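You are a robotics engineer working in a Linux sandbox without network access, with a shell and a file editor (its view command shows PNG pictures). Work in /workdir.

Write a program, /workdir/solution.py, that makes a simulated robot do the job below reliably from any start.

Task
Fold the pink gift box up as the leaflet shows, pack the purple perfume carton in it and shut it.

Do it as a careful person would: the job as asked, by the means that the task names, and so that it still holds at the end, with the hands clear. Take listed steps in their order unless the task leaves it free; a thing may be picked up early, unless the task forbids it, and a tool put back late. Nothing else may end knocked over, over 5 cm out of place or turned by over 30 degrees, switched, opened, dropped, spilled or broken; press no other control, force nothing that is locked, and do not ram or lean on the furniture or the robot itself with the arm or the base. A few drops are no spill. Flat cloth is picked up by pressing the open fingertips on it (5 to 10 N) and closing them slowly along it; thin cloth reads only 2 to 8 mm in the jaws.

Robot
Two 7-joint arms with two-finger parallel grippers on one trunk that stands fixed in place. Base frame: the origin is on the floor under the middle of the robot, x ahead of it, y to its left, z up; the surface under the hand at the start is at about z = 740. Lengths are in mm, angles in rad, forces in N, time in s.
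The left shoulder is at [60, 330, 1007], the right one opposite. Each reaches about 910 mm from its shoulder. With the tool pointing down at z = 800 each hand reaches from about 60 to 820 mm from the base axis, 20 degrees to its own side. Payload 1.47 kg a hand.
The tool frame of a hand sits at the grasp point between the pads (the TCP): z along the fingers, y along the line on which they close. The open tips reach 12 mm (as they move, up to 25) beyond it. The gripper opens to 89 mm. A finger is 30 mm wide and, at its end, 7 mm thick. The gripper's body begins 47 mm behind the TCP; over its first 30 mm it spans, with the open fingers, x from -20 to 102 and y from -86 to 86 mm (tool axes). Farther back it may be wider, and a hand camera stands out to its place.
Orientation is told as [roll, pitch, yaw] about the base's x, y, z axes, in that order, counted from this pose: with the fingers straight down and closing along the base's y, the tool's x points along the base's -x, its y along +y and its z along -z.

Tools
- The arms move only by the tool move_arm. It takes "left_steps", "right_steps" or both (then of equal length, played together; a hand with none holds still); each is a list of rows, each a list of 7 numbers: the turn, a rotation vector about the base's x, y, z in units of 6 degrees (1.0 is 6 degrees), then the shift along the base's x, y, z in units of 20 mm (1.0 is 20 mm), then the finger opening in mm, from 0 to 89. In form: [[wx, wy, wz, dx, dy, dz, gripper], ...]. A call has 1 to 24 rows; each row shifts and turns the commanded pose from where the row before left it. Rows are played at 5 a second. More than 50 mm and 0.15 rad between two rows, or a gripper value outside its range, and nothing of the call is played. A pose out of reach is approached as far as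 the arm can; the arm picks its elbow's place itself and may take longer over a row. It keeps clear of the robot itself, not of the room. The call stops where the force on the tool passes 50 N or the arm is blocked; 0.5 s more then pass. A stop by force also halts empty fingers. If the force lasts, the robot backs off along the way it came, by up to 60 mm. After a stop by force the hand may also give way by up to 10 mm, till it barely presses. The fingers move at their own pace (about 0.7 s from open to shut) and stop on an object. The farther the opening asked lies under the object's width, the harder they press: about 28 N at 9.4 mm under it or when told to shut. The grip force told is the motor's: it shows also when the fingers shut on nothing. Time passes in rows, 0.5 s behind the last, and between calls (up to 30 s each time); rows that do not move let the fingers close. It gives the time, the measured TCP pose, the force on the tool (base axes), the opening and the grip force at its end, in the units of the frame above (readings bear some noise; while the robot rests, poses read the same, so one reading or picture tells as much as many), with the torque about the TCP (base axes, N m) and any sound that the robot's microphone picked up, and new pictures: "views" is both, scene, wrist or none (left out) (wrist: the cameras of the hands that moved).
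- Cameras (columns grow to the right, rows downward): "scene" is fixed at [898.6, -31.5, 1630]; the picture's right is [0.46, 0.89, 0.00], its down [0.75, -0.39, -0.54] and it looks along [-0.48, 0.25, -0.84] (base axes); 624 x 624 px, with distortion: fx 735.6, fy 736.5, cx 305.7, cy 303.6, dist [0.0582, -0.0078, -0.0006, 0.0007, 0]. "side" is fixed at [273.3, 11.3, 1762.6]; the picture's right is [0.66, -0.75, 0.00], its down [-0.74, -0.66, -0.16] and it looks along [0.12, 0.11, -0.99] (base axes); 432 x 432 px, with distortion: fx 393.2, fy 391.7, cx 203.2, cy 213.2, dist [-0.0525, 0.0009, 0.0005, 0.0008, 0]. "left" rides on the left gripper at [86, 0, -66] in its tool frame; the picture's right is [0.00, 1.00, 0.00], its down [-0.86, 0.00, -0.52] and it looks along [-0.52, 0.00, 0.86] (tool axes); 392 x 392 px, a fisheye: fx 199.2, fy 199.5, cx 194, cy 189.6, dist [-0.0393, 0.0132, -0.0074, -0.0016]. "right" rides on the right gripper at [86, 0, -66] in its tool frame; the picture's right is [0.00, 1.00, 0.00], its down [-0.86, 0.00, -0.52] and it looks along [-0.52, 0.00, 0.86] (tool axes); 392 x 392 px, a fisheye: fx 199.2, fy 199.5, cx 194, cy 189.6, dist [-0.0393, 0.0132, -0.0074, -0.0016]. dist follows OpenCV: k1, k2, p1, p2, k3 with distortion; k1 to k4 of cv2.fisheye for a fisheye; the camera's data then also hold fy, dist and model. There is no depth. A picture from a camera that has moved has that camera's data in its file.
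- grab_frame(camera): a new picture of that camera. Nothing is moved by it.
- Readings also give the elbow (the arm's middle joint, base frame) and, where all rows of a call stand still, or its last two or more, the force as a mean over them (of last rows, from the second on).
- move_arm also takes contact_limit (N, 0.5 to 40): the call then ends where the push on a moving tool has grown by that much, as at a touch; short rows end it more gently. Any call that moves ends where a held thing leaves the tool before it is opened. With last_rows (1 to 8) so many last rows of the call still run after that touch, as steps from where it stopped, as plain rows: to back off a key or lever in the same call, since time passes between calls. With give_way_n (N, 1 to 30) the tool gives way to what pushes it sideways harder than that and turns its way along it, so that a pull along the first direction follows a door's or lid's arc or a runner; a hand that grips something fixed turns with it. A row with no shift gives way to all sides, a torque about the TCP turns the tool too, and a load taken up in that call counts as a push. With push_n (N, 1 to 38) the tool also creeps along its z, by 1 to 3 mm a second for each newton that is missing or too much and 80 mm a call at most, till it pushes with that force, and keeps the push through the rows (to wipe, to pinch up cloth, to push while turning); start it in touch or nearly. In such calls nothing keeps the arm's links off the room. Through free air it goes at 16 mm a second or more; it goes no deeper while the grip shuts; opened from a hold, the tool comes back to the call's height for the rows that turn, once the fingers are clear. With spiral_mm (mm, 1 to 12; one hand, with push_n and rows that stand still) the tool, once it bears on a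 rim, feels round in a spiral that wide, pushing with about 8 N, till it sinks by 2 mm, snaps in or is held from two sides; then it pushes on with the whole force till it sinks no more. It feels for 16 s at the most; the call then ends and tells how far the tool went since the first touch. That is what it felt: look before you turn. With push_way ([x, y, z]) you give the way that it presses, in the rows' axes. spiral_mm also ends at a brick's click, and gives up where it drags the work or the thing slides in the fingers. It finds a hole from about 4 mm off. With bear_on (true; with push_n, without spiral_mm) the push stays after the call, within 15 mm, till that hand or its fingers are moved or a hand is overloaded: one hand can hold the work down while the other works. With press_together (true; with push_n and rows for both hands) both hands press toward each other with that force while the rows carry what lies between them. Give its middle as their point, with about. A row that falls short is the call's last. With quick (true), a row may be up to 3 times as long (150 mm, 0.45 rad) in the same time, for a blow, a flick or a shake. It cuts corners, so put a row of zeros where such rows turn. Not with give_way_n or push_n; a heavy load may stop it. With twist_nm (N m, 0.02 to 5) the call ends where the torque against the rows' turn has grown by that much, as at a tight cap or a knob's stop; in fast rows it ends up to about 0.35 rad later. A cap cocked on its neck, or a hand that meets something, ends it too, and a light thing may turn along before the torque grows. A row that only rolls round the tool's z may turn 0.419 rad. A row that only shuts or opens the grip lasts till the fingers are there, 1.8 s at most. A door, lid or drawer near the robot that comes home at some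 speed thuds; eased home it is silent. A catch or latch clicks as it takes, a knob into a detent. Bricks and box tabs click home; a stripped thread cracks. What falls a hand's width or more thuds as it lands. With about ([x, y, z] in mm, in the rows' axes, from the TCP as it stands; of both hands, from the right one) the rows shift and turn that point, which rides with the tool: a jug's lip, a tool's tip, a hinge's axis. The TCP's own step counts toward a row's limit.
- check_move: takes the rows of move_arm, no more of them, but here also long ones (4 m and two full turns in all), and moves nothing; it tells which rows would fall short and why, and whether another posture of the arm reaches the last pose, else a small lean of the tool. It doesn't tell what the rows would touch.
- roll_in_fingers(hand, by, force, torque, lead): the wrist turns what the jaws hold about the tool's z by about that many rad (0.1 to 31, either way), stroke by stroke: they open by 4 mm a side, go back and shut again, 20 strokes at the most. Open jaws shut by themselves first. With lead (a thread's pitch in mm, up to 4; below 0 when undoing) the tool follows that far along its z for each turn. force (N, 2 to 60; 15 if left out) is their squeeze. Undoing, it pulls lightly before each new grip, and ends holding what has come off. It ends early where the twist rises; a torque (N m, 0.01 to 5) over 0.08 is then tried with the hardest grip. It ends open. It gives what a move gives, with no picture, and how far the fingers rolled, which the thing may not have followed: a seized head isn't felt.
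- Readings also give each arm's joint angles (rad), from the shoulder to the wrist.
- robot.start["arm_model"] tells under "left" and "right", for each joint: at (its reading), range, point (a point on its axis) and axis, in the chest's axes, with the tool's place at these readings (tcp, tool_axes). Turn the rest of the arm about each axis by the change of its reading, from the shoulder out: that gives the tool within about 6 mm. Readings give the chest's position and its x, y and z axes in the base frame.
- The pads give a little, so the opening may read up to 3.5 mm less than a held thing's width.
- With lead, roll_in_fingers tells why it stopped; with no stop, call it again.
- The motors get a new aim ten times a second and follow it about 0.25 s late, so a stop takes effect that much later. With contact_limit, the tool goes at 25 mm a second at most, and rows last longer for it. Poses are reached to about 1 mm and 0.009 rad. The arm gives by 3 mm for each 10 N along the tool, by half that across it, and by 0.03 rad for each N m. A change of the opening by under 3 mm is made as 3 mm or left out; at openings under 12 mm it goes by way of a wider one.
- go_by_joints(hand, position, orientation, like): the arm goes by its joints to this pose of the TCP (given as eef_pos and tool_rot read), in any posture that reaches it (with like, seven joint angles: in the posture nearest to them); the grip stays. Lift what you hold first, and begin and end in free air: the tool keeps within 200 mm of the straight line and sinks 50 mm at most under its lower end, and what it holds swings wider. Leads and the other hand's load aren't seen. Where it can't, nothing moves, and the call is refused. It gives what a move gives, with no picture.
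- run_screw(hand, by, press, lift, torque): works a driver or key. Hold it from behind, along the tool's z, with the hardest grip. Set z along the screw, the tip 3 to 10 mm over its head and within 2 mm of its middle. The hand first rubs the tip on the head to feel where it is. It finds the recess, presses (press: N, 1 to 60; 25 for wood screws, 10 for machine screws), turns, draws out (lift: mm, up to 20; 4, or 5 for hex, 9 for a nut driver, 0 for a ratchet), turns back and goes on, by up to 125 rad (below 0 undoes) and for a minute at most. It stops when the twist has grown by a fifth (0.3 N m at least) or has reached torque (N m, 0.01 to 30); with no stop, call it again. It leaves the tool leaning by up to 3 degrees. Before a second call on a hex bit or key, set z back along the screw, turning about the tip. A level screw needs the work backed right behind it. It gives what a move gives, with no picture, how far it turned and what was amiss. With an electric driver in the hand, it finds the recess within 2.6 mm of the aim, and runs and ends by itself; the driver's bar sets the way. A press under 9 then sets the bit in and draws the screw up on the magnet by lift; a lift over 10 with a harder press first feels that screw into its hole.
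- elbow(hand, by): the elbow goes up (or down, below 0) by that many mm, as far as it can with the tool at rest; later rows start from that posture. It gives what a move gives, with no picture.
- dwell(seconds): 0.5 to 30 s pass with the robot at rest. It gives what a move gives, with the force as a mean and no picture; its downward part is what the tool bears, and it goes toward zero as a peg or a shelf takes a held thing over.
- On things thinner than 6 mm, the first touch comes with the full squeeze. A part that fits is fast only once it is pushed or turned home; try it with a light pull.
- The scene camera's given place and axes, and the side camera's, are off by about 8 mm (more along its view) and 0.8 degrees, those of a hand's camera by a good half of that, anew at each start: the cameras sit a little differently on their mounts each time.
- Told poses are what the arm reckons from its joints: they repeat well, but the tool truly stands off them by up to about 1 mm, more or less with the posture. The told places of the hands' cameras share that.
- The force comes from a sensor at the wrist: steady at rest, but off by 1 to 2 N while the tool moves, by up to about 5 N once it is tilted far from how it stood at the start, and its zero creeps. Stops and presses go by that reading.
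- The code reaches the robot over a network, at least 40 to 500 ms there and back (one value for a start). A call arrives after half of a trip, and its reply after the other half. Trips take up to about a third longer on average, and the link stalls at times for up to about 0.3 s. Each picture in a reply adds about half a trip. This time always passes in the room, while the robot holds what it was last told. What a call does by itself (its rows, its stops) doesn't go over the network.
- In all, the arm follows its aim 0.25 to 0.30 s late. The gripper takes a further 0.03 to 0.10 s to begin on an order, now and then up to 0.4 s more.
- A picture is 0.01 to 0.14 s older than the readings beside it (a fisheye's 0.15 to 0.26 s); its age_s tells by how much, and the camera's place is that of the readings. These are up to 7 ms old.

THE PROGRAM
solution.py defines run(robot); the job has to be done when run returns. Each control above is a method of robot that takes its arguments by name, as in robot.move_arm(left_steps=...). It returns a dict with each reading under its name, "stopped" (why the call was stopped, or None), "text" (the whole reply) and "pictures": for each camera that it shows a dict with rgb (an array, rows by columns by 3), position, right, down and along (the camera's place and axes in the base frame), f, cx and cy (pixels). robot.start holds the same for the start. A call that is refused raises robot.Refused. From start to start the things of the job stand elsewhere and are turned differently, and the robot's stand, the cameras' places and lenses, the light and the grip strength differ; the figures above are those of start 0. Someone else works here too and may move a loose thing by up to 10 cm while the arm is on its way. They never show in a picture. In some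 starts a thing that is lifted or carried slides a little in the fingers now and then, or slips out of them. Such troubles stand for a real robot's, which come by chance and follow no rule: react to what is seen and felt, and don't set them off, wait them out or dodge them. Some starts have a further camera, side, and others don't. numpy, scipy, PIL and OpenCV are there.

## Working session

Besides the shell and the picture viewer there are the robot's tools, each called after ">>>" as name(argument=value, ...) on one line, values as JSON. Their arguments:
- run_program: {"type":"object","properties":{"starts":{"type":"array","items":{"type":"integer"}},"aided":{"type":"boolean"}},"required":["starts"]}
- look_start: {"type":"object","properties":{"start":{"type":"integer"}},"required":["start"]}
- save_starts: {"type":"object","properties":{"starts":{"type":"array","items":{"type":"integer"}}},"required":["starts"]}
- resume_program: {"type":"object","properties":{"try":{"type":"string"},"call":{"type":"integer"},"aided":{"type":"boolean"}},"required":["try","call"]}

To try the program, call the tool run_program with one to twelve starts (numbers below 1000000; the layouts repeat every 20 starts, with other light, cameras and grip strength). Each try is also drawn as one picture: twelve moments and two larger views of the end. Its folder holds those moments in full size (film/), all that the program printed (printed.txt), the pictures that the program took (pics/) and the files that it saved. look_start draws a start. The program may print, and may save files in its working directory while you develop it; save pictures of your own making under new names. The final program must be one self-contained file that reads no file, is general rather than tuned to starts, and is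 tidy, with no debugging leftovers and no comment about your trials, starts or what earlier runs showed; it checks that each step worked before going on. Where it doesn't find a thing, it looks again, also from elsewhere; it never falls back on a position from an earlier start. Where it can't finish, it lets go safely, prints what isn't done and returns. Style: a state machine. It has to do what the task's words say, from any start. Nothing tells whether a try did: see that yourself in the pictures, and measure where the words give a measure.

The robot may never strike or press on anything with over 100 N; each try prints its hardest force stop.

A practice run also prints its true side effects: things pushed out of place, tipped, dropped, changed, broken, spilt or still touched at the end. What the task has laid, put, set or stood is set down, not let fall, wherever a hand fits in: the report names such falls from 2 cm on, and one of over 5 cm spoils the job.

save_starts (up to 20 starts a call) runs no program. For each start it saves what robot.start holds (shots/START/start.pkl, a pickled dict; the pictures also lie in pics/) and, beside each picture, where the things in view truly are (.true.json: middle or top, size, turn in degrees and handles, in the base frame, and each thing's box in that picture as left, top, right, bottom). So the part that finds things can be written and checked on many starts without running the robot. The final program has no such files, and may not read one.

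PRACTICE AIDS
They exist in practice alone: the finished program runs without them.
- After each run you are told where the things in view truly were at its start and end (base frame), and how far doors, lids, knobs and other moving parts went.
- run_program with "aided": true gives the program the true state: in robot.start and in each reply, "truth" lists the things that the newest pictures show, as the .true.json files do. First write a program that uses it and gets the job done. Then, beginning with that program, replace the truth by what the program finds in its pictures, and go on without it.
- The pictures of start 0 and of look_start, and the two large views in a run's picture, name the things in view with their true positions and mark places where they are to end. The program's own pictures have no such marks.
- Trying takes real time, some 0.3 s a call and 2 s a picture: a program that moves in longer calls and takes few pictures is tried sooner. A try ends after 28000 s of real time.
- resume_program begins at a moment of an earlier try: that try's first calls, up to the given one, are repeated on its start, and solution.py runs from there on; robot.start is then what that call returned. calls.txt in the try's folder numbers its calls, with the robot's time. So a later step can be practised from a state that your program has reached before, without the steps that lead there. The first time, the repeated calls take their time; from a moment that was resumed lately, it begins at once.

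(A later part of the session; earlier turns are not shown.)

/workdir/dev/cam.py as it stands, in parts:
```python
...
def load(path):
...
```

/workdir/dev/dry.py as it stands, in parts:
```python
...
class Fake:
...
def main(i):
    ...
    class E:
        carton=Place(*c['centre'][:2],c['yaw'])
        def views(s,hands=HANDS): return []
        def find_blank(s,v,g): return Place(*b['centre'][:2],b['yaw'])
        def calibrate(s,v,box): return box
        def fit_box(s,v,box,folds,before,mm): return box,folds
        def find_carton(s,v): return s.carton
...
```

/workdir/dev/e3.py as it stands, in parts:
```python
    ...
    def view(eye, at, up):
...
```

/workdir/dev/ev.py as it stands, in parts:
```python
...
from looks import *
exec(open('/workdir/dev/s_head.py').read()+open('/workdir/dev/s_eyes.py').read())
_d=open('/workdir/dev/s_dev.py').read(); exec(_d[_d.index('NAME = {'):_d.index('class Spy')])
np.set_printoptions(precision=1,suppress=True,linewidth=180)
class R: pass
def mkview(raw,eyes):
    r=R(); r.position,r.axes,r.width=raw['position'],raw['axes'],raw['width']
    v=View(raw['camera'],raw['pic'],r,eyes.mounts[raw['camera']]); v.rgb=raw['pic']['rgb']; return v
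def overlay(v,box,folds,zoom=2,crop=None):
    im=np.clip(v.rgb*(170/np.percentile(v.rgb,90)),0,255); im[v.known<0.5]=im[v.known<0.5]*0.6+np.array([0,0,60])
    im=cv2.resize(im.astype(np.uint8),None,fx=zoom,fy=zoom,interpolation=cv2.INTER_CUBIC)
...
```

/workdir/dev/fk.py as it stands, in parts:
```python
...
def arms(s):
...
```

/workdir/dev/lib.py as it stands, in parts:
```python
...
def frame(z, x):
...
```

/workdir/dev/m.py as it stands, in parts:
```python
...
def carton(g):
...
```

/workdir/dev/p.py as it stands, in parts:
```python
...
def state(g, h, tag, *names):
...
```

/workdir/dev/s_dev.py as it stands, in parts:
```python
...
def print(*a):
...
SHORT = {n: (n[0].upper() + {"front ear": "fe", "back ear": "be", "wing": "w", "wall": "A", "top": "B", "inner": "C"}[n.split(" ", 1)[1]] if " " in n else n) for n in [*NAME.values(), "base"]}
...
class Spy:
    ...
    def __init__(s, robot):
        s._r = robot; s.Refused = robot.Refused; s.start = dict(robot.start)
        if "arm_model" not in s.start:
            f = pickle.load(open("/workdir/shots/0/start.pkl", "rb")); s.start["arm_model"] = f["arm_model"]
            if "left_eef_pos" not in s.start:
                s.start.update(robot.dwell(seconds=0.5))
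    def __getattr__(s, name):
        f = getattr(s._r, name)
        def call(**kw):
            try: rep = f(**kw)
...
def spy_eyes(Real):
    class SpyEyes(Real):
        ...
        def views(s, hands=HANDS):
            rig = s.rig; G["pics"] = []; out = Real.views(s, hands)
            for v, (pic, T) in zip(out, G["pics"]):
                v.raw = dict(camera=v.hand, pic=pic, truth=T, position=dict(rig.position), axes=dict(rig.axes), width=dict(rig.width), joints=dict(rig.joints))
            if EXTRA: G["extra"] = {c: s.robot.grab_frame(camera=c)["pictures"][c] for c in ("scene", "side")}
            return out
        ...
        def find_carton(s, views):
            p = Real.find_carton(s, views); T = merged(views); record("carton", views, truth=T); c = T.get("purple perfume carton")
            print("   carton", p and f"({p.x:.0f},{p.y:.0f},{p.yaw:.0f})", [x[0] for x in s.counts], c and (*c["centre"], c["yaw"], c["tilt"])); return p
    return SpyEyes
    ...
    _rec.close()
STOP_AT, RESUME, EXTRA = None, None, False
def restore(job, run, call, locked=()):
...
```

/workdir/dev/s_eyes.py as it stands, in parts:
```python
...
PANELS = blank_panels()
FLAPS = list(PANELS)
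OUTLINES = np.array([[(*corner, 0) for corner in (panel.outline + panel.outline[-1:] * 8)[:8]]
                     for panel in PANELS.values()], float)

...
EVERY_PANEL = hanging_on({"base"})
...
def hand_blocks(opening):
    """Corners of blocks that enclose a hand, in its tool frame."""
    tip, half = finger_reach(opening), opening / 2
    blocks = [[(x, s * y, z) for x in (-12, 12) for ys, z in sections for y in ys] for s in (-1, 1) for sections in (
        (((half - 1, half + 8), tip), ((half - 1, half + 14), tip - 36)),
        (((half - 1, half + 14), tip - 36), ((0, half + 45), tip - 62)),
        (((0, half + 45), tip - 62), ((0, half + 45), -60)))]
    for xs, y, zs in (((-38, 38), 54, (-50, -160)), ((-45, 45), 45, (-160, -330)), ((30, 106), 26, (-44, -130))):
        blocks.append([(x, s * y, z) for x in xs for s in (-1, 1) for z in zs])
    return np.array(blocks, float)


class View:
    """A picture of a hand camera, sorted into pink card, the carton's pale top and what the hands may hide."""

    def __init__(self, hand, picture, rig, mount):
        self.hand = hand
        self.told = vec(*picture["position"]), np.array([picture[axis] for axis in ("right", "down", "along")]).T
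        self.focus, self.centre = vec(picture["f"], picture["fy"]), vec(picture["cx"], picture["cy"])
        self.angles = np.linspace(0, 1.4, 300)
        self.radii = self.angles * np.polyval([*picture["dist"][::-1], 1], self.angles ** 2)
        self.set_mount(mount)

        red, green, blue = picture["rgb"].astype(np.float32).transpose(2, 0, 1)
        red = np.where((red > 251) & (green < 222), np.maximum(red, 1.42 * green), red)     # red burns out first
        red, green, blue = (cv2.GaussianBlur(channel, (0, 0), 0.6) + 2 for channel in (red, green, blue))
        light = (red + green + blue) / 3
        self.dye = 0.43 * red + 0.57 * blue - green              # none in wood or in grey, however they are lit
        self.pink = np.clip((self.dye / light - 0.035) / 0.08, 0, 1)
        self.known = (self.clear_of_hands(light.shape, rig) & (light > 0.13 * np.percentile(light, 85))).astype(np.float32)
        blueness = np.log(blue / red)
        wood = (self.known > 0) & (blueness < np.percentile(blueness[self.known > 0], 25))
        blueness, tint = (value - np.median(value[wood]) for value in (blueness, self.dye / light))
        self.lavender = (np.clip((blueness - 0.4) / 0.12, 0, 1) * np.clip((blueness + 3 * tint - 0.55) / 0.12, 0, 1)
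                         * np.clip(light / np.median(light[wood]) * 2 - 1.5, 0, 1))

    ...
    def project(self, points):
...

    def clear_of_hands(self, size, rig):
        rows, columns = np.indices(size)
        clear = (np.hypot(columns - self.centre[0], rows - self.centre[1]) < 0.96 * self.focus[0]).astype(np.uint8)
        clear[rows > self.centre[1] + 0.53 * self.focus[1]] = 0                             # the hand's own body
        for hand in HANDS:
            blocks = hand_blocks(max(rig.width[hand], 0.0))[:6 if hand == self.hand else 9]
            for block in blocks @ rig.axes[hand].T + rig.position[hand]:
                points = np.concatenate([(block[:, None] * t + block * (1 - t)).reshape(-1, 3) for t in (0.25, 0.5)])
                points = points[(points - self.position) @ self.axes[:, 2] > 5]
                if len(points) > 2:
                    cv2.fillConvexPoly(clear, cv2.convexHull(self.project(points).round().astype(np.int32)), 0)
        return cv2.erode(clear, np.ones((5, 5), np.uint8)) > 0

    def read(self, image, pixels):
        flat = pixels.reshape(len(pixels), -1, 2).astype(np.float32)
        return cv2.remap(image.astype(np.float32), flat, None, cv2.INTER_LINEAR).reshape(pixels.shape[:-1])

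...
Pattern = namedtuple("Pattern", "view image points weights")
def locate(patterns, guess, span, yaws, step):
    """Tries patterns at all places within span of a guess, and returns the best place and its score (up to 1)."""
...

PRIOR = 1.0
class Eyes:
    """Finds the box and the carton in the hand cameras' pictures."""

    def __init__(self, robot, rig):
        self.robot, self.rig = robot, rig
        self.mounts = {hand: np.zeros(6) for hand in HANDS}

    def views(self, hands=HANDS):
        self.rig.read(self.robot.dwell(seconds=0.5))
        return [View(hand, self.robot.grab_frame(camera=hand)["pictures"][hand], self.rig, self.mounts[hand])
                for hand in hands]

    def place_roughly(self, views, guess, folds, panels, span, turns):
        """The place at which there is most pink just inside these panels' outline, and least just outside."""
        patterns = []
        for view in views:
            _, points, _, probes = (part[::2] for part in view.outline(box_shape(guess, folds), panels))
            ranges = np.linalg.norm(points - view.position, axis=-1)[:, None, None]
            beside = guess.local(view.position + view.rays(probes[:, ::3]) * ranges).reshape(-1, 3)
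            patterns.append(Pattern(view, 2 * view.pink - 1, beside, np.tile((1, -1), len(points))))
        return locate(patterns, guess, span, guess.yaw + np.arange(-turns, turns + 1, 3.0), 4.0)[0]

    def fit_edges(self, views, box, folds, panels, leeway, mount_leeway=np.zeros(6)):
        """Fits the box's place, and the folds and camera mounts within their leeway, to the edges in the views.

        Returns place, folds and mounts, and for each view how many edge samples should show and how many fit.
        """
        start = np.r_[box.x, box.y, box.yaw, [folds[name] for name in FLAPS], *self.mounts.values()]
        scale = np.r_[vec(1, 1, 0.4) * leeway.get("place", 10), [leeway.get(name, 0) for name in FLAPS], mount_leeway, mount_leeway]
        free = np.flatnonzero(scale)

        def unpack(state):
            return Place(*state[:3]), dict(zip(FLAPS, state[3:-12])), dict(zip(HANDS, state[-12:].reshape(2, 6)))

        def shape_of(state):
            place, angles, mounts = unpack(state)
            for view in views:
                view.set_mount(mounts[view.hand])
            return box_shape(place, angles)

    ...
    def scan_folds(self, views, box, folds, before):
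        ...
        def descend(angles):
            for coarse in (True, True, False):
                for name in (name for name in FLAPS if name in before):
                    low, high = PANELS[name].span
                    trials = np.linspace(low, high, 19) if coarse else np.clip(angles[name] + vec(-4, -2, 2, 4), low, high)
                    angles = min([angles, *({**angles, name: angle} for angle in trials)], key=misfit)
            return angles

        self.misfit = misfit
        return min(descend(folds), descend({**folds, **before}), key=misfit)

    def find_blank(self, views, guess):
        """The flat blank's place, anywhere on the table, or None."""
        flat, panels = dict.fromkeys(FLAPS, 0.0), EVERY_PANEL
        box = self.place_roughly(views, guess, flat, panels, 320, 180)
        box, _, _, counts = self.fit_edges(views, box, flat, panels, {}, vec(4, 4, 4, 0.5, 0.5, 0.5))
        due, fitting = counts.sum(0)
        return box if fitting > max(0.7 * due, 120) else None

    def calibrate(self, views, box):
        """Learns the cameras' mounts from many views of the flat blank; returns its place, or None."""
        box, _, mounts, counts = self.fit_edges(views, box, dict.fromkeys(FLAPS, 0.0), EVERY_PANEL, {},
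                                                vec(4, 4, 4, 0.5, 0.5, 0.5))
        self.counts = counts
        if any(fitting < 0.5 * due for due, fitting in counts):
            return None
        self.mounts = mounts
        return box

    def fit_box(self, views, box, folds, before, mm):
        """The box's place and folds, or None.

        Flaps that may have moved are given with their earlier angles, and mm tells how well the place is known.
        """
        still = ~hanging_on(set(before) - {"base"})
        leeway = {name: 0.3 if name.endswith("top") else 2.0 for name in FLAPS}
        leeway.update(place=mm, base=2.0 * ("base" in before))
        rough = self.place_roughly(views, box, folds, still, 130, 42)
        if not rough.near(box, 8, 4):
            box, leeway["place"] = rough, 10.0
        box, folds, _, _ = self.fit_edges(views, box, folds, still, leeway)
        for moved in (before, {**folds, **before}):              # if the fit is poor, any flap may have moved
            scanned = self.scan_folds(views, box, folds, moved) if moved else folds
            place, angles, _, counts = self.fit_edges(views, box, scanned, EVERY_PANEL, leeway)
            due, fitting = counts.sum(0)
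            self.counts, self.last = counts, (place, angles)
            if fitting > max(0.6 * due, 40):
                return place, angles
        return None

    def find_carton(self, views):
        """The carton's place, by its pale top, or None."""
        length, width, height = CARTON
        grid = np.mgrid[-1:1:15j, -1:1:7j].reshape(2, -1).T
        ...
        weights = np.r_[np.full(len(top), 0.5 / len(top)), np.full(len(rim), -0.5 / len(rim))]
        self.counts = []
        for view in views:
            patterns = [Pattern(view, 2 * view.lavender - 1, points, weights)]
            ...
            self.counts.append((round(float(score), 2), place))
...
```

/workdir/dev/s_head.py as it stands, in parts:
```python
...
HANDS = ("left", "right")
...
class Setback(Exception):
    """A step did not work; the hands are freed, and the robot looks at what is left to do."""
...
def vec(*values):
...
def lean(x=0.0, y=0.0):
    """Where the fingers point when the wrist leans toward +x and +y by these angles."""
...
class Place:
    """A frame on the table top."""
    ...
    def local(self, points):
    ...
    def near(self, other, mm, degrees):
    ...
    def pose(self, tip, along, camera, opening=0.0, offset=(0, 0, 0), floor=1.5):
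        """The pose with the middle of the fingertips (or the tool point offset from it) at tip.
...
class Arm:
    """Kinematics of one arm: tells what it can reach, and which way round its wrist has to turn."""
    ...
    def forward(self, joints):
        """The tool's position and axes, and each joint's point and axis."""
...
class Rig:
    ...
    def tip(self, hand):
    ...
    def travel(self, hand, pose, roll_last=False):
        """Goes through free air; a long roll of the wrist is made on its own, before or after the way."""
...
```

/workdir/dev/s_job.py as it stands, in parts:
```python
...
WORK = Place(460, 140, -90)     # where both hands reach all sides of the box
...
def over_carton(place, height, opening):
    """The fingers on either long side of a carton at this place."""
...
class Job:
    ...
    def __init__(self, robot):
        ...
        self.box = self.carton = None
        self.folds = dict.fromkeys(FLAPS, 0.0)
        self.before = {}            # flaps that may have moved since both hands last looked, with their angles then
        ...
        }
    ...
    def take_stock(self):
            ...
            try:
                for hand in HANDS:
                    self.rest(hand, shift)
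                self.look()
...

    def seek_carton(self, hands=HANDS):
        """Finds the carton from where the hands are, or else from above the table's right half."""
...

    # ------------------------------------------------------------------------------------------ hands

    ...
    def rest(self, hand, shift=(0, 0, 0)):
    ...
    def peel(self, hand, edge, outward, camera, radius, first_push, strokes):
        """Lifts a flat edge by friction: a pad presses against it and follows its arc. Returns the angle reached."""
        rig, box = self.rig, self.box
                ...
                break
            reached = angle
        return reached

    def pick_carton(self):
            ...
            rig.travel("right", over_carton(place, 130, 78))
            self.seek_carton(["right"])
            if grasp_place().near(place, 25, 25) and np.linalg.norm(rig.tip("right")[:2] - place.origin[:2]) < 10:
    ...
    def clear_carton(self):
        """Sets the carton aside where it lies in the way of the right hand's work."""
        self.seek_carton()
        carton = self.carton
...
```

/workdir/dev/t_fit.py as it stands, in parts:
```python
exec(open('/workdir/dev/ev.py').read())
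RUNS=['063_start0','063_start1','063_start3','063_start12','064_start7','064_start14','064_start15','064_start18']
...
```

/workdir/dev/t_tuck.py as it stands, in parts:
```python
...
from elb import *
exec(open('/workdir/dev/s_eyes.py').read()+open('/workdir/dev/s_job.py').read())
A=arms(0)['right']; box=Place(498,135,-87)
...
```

```bash
cd /workdir; python3 - <<'E'
p='/workdir/dev/s_eyes.py'; s=open(p).read()
def rep(a,b):
    global s
    assert s.count(a)==1,(a,s.count(a)); s=s.replace(a,b)
rep('''    return np.array(blocks, float)

''','''    return np.array(blocks, float)


def arm_blocks(arm, joints):
    """Corners of blocks that enclose an arm's links, in the base frame."""
    cube = np.mgrid[-1:2:2, -1:2:2, -1:2:2].reshape(3, -1).T * 55
    points = arm.forward(joints)[2]
    return [np.vstack([start + cube, end + cube]) for start, end in zip(points, points[1:])]

''')
rep('''    """A picture of a hand camera, sorted into pink card, the carton's pale top and what the hands may hide."""

    def __init__(self, hand, picture, rig, mount):
        self.hand = hand
''','''    """A picture, sorted into pink card, the carton's pale top and what the robot may hide."""

    def __init__(self, camera, picture, rig, mount):
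        self.camera = camera
''')
rep('''        self.angles = np.linspace(0, 1.4, 300)
        self.radii = self.angles * np.polyval([*picture["dist"][::-1], 1], self.angles ** 2)
''','''        fisheye = picture["model"] == "fisheye"
        self.angles = np.linspace(0, 1.4 if fisheye else 1.0, 300)
        ideal, terms = (self.angles, picture["dist"]) if fisheye else (np.tan(self.angles), picture["dist"][:2])
        self.radii = ideal * np.polyval([*terms[::-1], 1], ideal ** 2)
''')
rep("self.clear_of_hands(","self.clear_of_robot(")
old=s[s.index("    def clear_of_hands"):s.index("    def read(self, image")]
rep(old,'''    def clear_of_robot(self, size, rig):
        clear = np.ones(size, np.uint8)
        blocks = [block @ rig.axes[hand].T + rig.position[hand] for hand in HANDS
                  for block in hand_blocks(max(rig.width[hand], 0.0))[:6 if hand == self.camera else 9]]
        if self.camera in HANDS:
            rows, columns = np.indices(size)
            clear[np.hypot(columns - self.centre[0], rows - self.centre[1]) >= 0.96 * self.focus[0]] = 0
            clear[rows > self.centre[1] + 0.53 * self.focus[1]] = 0                         # the hand's own body
        else:
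            blocks += [block for hand in HANDS for block in arm_blocks(rig.arms[hand], rig.joints[hand])]
        for block in blocks:
            points = np.concatenate([(block[:, None] * t + block * (1 - t)).reshape(-1, 3) for t in (0.25, 0.5)])
            points = points[(points - self.position) @ self.axes[:, 2] > 5]
            if len(points) > 2:
                cv2.fillConvexPoly(clear, cv2.convexHull(self.project(points).round().astype(np.int32)), 0)
        return cv2.erode(clear, np.ones((5, 5), np.uint8)) > 0

''')
old=s[s.index("PRIOR = 1.0"):s.index("    def place_roughly")]
rep(old,'''class Eyes:
    """Finds the box and the carton. The fixed cameras stand in for a hand camera that is burnt out or dark."""

    def __init__(self, robot, rig):
        self.robot, self.rig = robot, rig
        usable = [camera for camera, picture in robot.start["pictures"].items()
                  if 12 < np.median(picture["rgb"][..., 1]) < 225]
        fixed = [camera for camera in usable if camera not in HANDS]
        self.cameras = {hand: [hand] if hand in usable or not fixed else fixed for hand in HANDS}
        self.mounts = {camera: np.zeros(6) for hand in HANDS for camera in self.cameras[hand]}

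    def views(self, hands=HANDS):
        self.rig.read(self.robot.dwell(seconds=0.5))
        return [View(camera, self.robot.grab_frame(camera=camera)["pictures"][camera], self.rig, mount)
                for camera, mount in self.mounts.items() if any(camera in self.cameras[hand] for hand in hands)]

''')
rep(" * PRIOR","")
rep("leeway, mount_leeway=np.zeros(6)):","leeway):")
rep('''        scale = np.r_[vec(1, 1, 0.4) * leeway.get("place", 10), [leeway.get(name, 0) for name in FLAPS], mount_leeway, mount_leeway]
''','''        mounts = [vec(4, 4, 4, 0.5, 0.5, 0.5) * (1 if camera in HANDS else 2) for camera in self.mounts]
        scale = np.r_[vec(1, 1, 0.4) * leeway.get("place", 10), [leeway.get(name, 0) for name in FLAPS],
                      np.ravel(mounts) * leeway.get("mounts", 0)]
''')
rep('''            return Place(*state[:3]), dict(zip(FLAPS, state[3:-12])), dict(zip(HANDS, state[-12:].reshape(2, 6)))
''','''            place, angles, mounts = np.split(state, (3, 3 + len(FLAPS)))
            return Place(*place), dict(zip(FLAPS, angles)), dict(zip(self.mounts, mounts.reshape(-1, 6)))
''')
rep("mounts[view.hand]","mounts[view.camera]")
rep("panels, {}, vec(4, 4, 4, 0.5, 0.5, 0.5))",'panels, {"mounts": 1})')
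rep('''EVERY_PANEL, {},
                                                vec(4, 4, 4, 0.5, 0.5, 0.5))''','EVERY_PANEL, {"mounts": 1})')
open(p,'w').write(s)
p='/workdir/dev/s_job.py'; s=open(p).read()
rep('''        for hand in HANDS:
            s, shoulder =''','''        for hand in (hand for hand in HANDS if hand in eyes.mounts):
            s, shoulder =''')
open(p,'w').write(s)
p='/workdir/dev/s_dev.py'; s=open(p).read()
rep('s.start["arm_model"] = f["arm_model"]','s.start["arm_model"] = f["arm_model"]; pics = f["pictures"]')
rep('''                s.start.update(robot.dwell(seconds=0.5))
''','''                s.start.update(robot.dwell(seconds=0.5))
            s.start["pictures"] = pics
        if BLIND: s.start["pictures"] = {k: v for k, v in s.start["pictures"].items() if k not in BLIND}
''')
rep("camera=v.hand","camera=v.camera"); rep("STOP_AT, RESUME, EXTRA = None, None, False","STOP_AT, RESUME, EXTRA, BLIND = None, None, False, ()")
open(p,'w').write(s)
p='/workdir/dev/ev.py'; s=open(p).read()
rep("raw['width']\n","raw['width']; r.joints=raw.get('joints'); r.arms=ARMS\n")
rep("class R: pass\n","""class R: pass
ARMS={}
def mkeyes(start,blind=()):
    st=pickle.load(open(f'/workdir/shots/{start}/start.pkl','rb')); r=R(); r.start={'pictures':{k:v for k,v in st['pictures'].items() if k not in blind}}
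    ARMS.update({h:Arm(st['arm_model'][h],vec(*st['chest position'])) for h in HANDS}); return Eyes(r,None)
""")
open(p,'w').write(s)
p='/workdir/dev/dry.py'; s=open(p).read()
rep("        def views(s","        mounts=HANDS\n        def views(s"); open(p,'w').write(s)
E
cat > dev/t_blind.py <<'E'
from ev import *
import threadpoolctl
def go(run,blind):
    L=load(run); eyes=mkeyes(int(run.split('start')[1]),blind)
    def views(l,raws=None):
        out=[]
        for raw in raws or l['views']:
            if raw['camera'] in blind: out+=[mkview({**raw,'camera':c,'pic':l['extra'][c]},eyes) for c in eyes.cameras[raw['camera']]]
            else: out.append(mkview(raw,eyes))
        return out
    V=views(L[0]); b=eyes.find_blank(V,Place(490,140,-90)); msg=[]
    if b is None: print(run,blind,'no blank'); return
    b=eyes.calibrate(V+[mkview(r,eyes) for r in L[1]['views'][2:] if r['camera'] not in blind],b)
    if b is None: print(run,blind,'no calib',eyes.counts.tolist()); return
    E=[]
    for i,l in enumerate(L[2:],2):
        if not any(r['camera'] in blind for r in l['views']): continue
        if l['kind']=='box' and l['result']:
            r=eyes.fit_box(views(l),Place(*l['box']),l['folds'],l['before'],l['mm']); ref=Place(*l['result'][0]); rf=l['result'][1]
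            if r is None: msg.append(f"{i}/{len(l['views'])}:NONE{eyes.counts.sum(0)}"); continue
            e=np.hypot(*ref.local(r[0].origin)[:2]); E.append(e)
            bad=[f"{SHORT[n]}={r[1][n]:.0f}/{rf[n]:.0f}" for n in rf if abs(r[1][n]-rf[n])>(5 if n in('back','front') else 12)]
            if e>3 or bad: msg.append(f"{i}/{len(l['views'])}:{e:.0f}mm,"+','.join(bad))
        elif l['kind']=='carton':
            p=eyes.find_carton(views(l)); c=l['truth'].get('purple perfume carton')
            msg.append(f"c{len(l['views'])}:"+('NONE' if p is None else f"{np.hypot(p.x-c['centre'][0],p.y-c['centre'][1]):.0f}"))
    print(run[4:],'+'.join(blind),f'err {np.median(E):.1f}',*msg,flush=True)
for run in sys.argv[2:]: go('068_start'+run,tuple(sys.argv[1].split(',')))
E
sed -i '/threadpoolctl/d' dev/t_blind.py; cd dev; export OMP_NUM_THREADS=1 OPENBLAS_NUM_THREADS=1; (timeout 560 python3 t_blind.py right 0 2 12 15 > /tmp/o1 2>&1 &  timeout 560 python3 t_blind.py left,side 6 8 17 19 > /tmp/o2 2>&1; wait); cat /tmp/o1 /tmp/o2 | cut -c1-700
```

```text
start0 right err 0.9 c2:1 c1:1 c2:NONE c1:NONE c2:NONE c1:NONE c1:NONE c2:3
start2 right err 0.7 c2:3 c1:NONE c2:2 c1:NONE c2:2 c1:NONE c1:NONE c2:2
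start12 right err 0.3 c2:2 c1:2 c1:2 c2:3 c1:3 c2:3 c1:3 c1:3 c2:2 c1:2 c2:1
start15 right err 0.7 c2:NONE c1:NONE c2:NONE c1:NONE c1:NONE c2:1
start6 left+side err 1.0 c2:NONE c2:NONE 27/1:1mm,front=80/87 c2:NONE c2:2
start8 left+side err 0.6 c2:1 c2:NONE 19/1:1mm,front=5/11 26/1:1mm,front=80/86 c2:NONE c2:3
start17 left+side err 1.0 c2:NONE 7/1:NONE[24 18] 14/1:NONE[0 0] 18/1:NONE[0 0] 20/1:NONE[0 0] 21/1:NONE[0 0] 22/1:NONE[0 0] 30/1:NONE[0 0] 32/1:NONE[0 0] c2:NONE 37/1:NONE[0 0] c2:1
start19 left+side err 0.3 c2:2 c2:4 25/1:0mm,front=80/86 c2:4 c2:3
```

```bash
cd /workdir; python3 - <<'E'
def rep(a,b):
    global s
    assert s.count(a)==1,(a,s.count(a)); s=s.replace(a,b)
p='/workdir/dev/s_eyes.py'; s=open(p).read()
old=s[s.index("        self.counts = []\n"):]
rep(old,'''        found = []
        for view in views:
            patterns = [Pattern(view, 2 * view.lavender - 1, points, weights)]
            place, _ = locate(patterns, Place(480, -80, 0), 330, np.arange(-90, 90, 6.0), 4.0)
            place, score = locate(patterns, place, 8, place.yaw + np.arange(-6, 7, 1.0), 1.0)
            self.scores.append(round(float(score), 2))  # DEV
            if score > 0.65:
                found.append((np.linalg.norm(view.position - place.origin), place))
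        return min(found, key=lambda sighting: sighting[0])[1] if found else None
''')
rep('''"""The carton's place, by its pale top, or None."""''','''"""The carton's place, by its pale top in the nearest view that shows it, or None."""''')
rep("        self.misfit = misfit\n","")
rep("self.counts = counts\n","self.counts = counts  # DEV\n"); rep("counts, (place, angles)\n","counts, (place, angles)  # DEV\n")
rep('''        flat, panels = dict.fromkeys(FLAPS, 0.0), EVERY_PANEL
        box = self.place_roughly(views, guess, flat, panels, 320, 180)
        box, _, _, counts = self.fit_edges(views, box, flat, panels, {"mounts": 1})''','''        box = self.place_roughly(views, guess, FLAT, EVERY_PANEL, 320, 180)
        box, _, _, counts = self.fit_edges(views, box, FLAT, EVERY_PANEL, {"mounts": 1})''')
rep("dict.fromkeys(FLAPS, 0.0)","FLAT"); rep("FLAPS = list(PANELS)\n","FLAPS = list(PANELS)\nFLAT = dict.fromkeys(FLAPS, 0.0)\n")
open(p,'w').write(s)
p='/workdir/dev/s_job.py'; s=open(p).read()
old=s[s.index("    def seek_carton"):s.index("    # ------------------------------------------------------------------------------------------ hands")]
rep(old,'''    def spot_carton(self):
        """Looks for the carton round the right hand; if that hand's camera is of no use, the left one comes near."""
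        helping = "right" not in self.eyes.mounts
        if helping:
            beside = Place(WORK.x, self.rig.tip("right")[1] + 260, -90)
            self.rig.travel("left", beside.pose((0, 0, 250), lean(x=-15), -X))
        self.carton = self.eyes.find_carton(self.eyes.views())
        if helping:
            self.rest("left")

    def seek_carton(self):
        """Finds the carton from where the hands are, or else from above the table's right half."""
        self.spot_carton()
        for x, y in ((470, -190), (400, -260), (540, -80)):
            if self.carton is None:
                self.rig.travel("right", over_carton(Place(x, y, 90), 190, 78))
                self.spot_carton()
        if self.carton is None:
            raise Setback("the carton is not to be seen")

''')
rep('self.seek_carton(["right"])','self.seek_carton()'); rep("dict.fromkeys(FLAPS, 0.0)","dict(FLAT)")
rep(" Returns the angle reached.",""); rep("            reached = angle\n        return reached\n","            reached = angle\n")
open(p,'w').write(s)
p='/workdir/dev/s_dev.py'; s=open(p).read()
rep("p = Real.find_carton(s, views);","s.scores = []; p = Real.find_carton(s, views);"); rep("[x[0] for x in s.counts]","s.scores")
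open(p,'w').write(s)
E
cat > dev/final <<'E'
#!/bin/bash
cd /workdir/dev
cat s_head.py s_eyes.py s_job.py | grep -v "# DEV" > /workdir/solution.py
python3 -m py_compile /workdir/solution.py
E
chmod +x dev/final; python3 dev/dry.py 15 | cut -c1-200; dev/build
```

```text
Done: the box is folded up, packed and shut.
15 [364.0, -49.0] -97.0 turn(385,-9,-86) move(460,140,-90) t=778 elbow -451 ['g', 'find_things']
     near l:raise_lid=5(6) l:fold_ears=6(6)
     r:g/raise_lid/hold 0.14 (-34, -66, 81, 179, -31, -57, -156)
     r:take_stock/rest/travel 0.13 (-10, -61, 59, 179, -41, -26, -150)
     l:g/fold_ears/hold 0.13 (5, 12, 13, 138, 25, 26, 173)
     l:g/fold_ears/withdraw 0.13 (17, -5, -5, 135, 18, 48, 173)
     l:g/fold_side/roll_in 0.36 (77, 13, -61, 136, 18, 38, 173)
```

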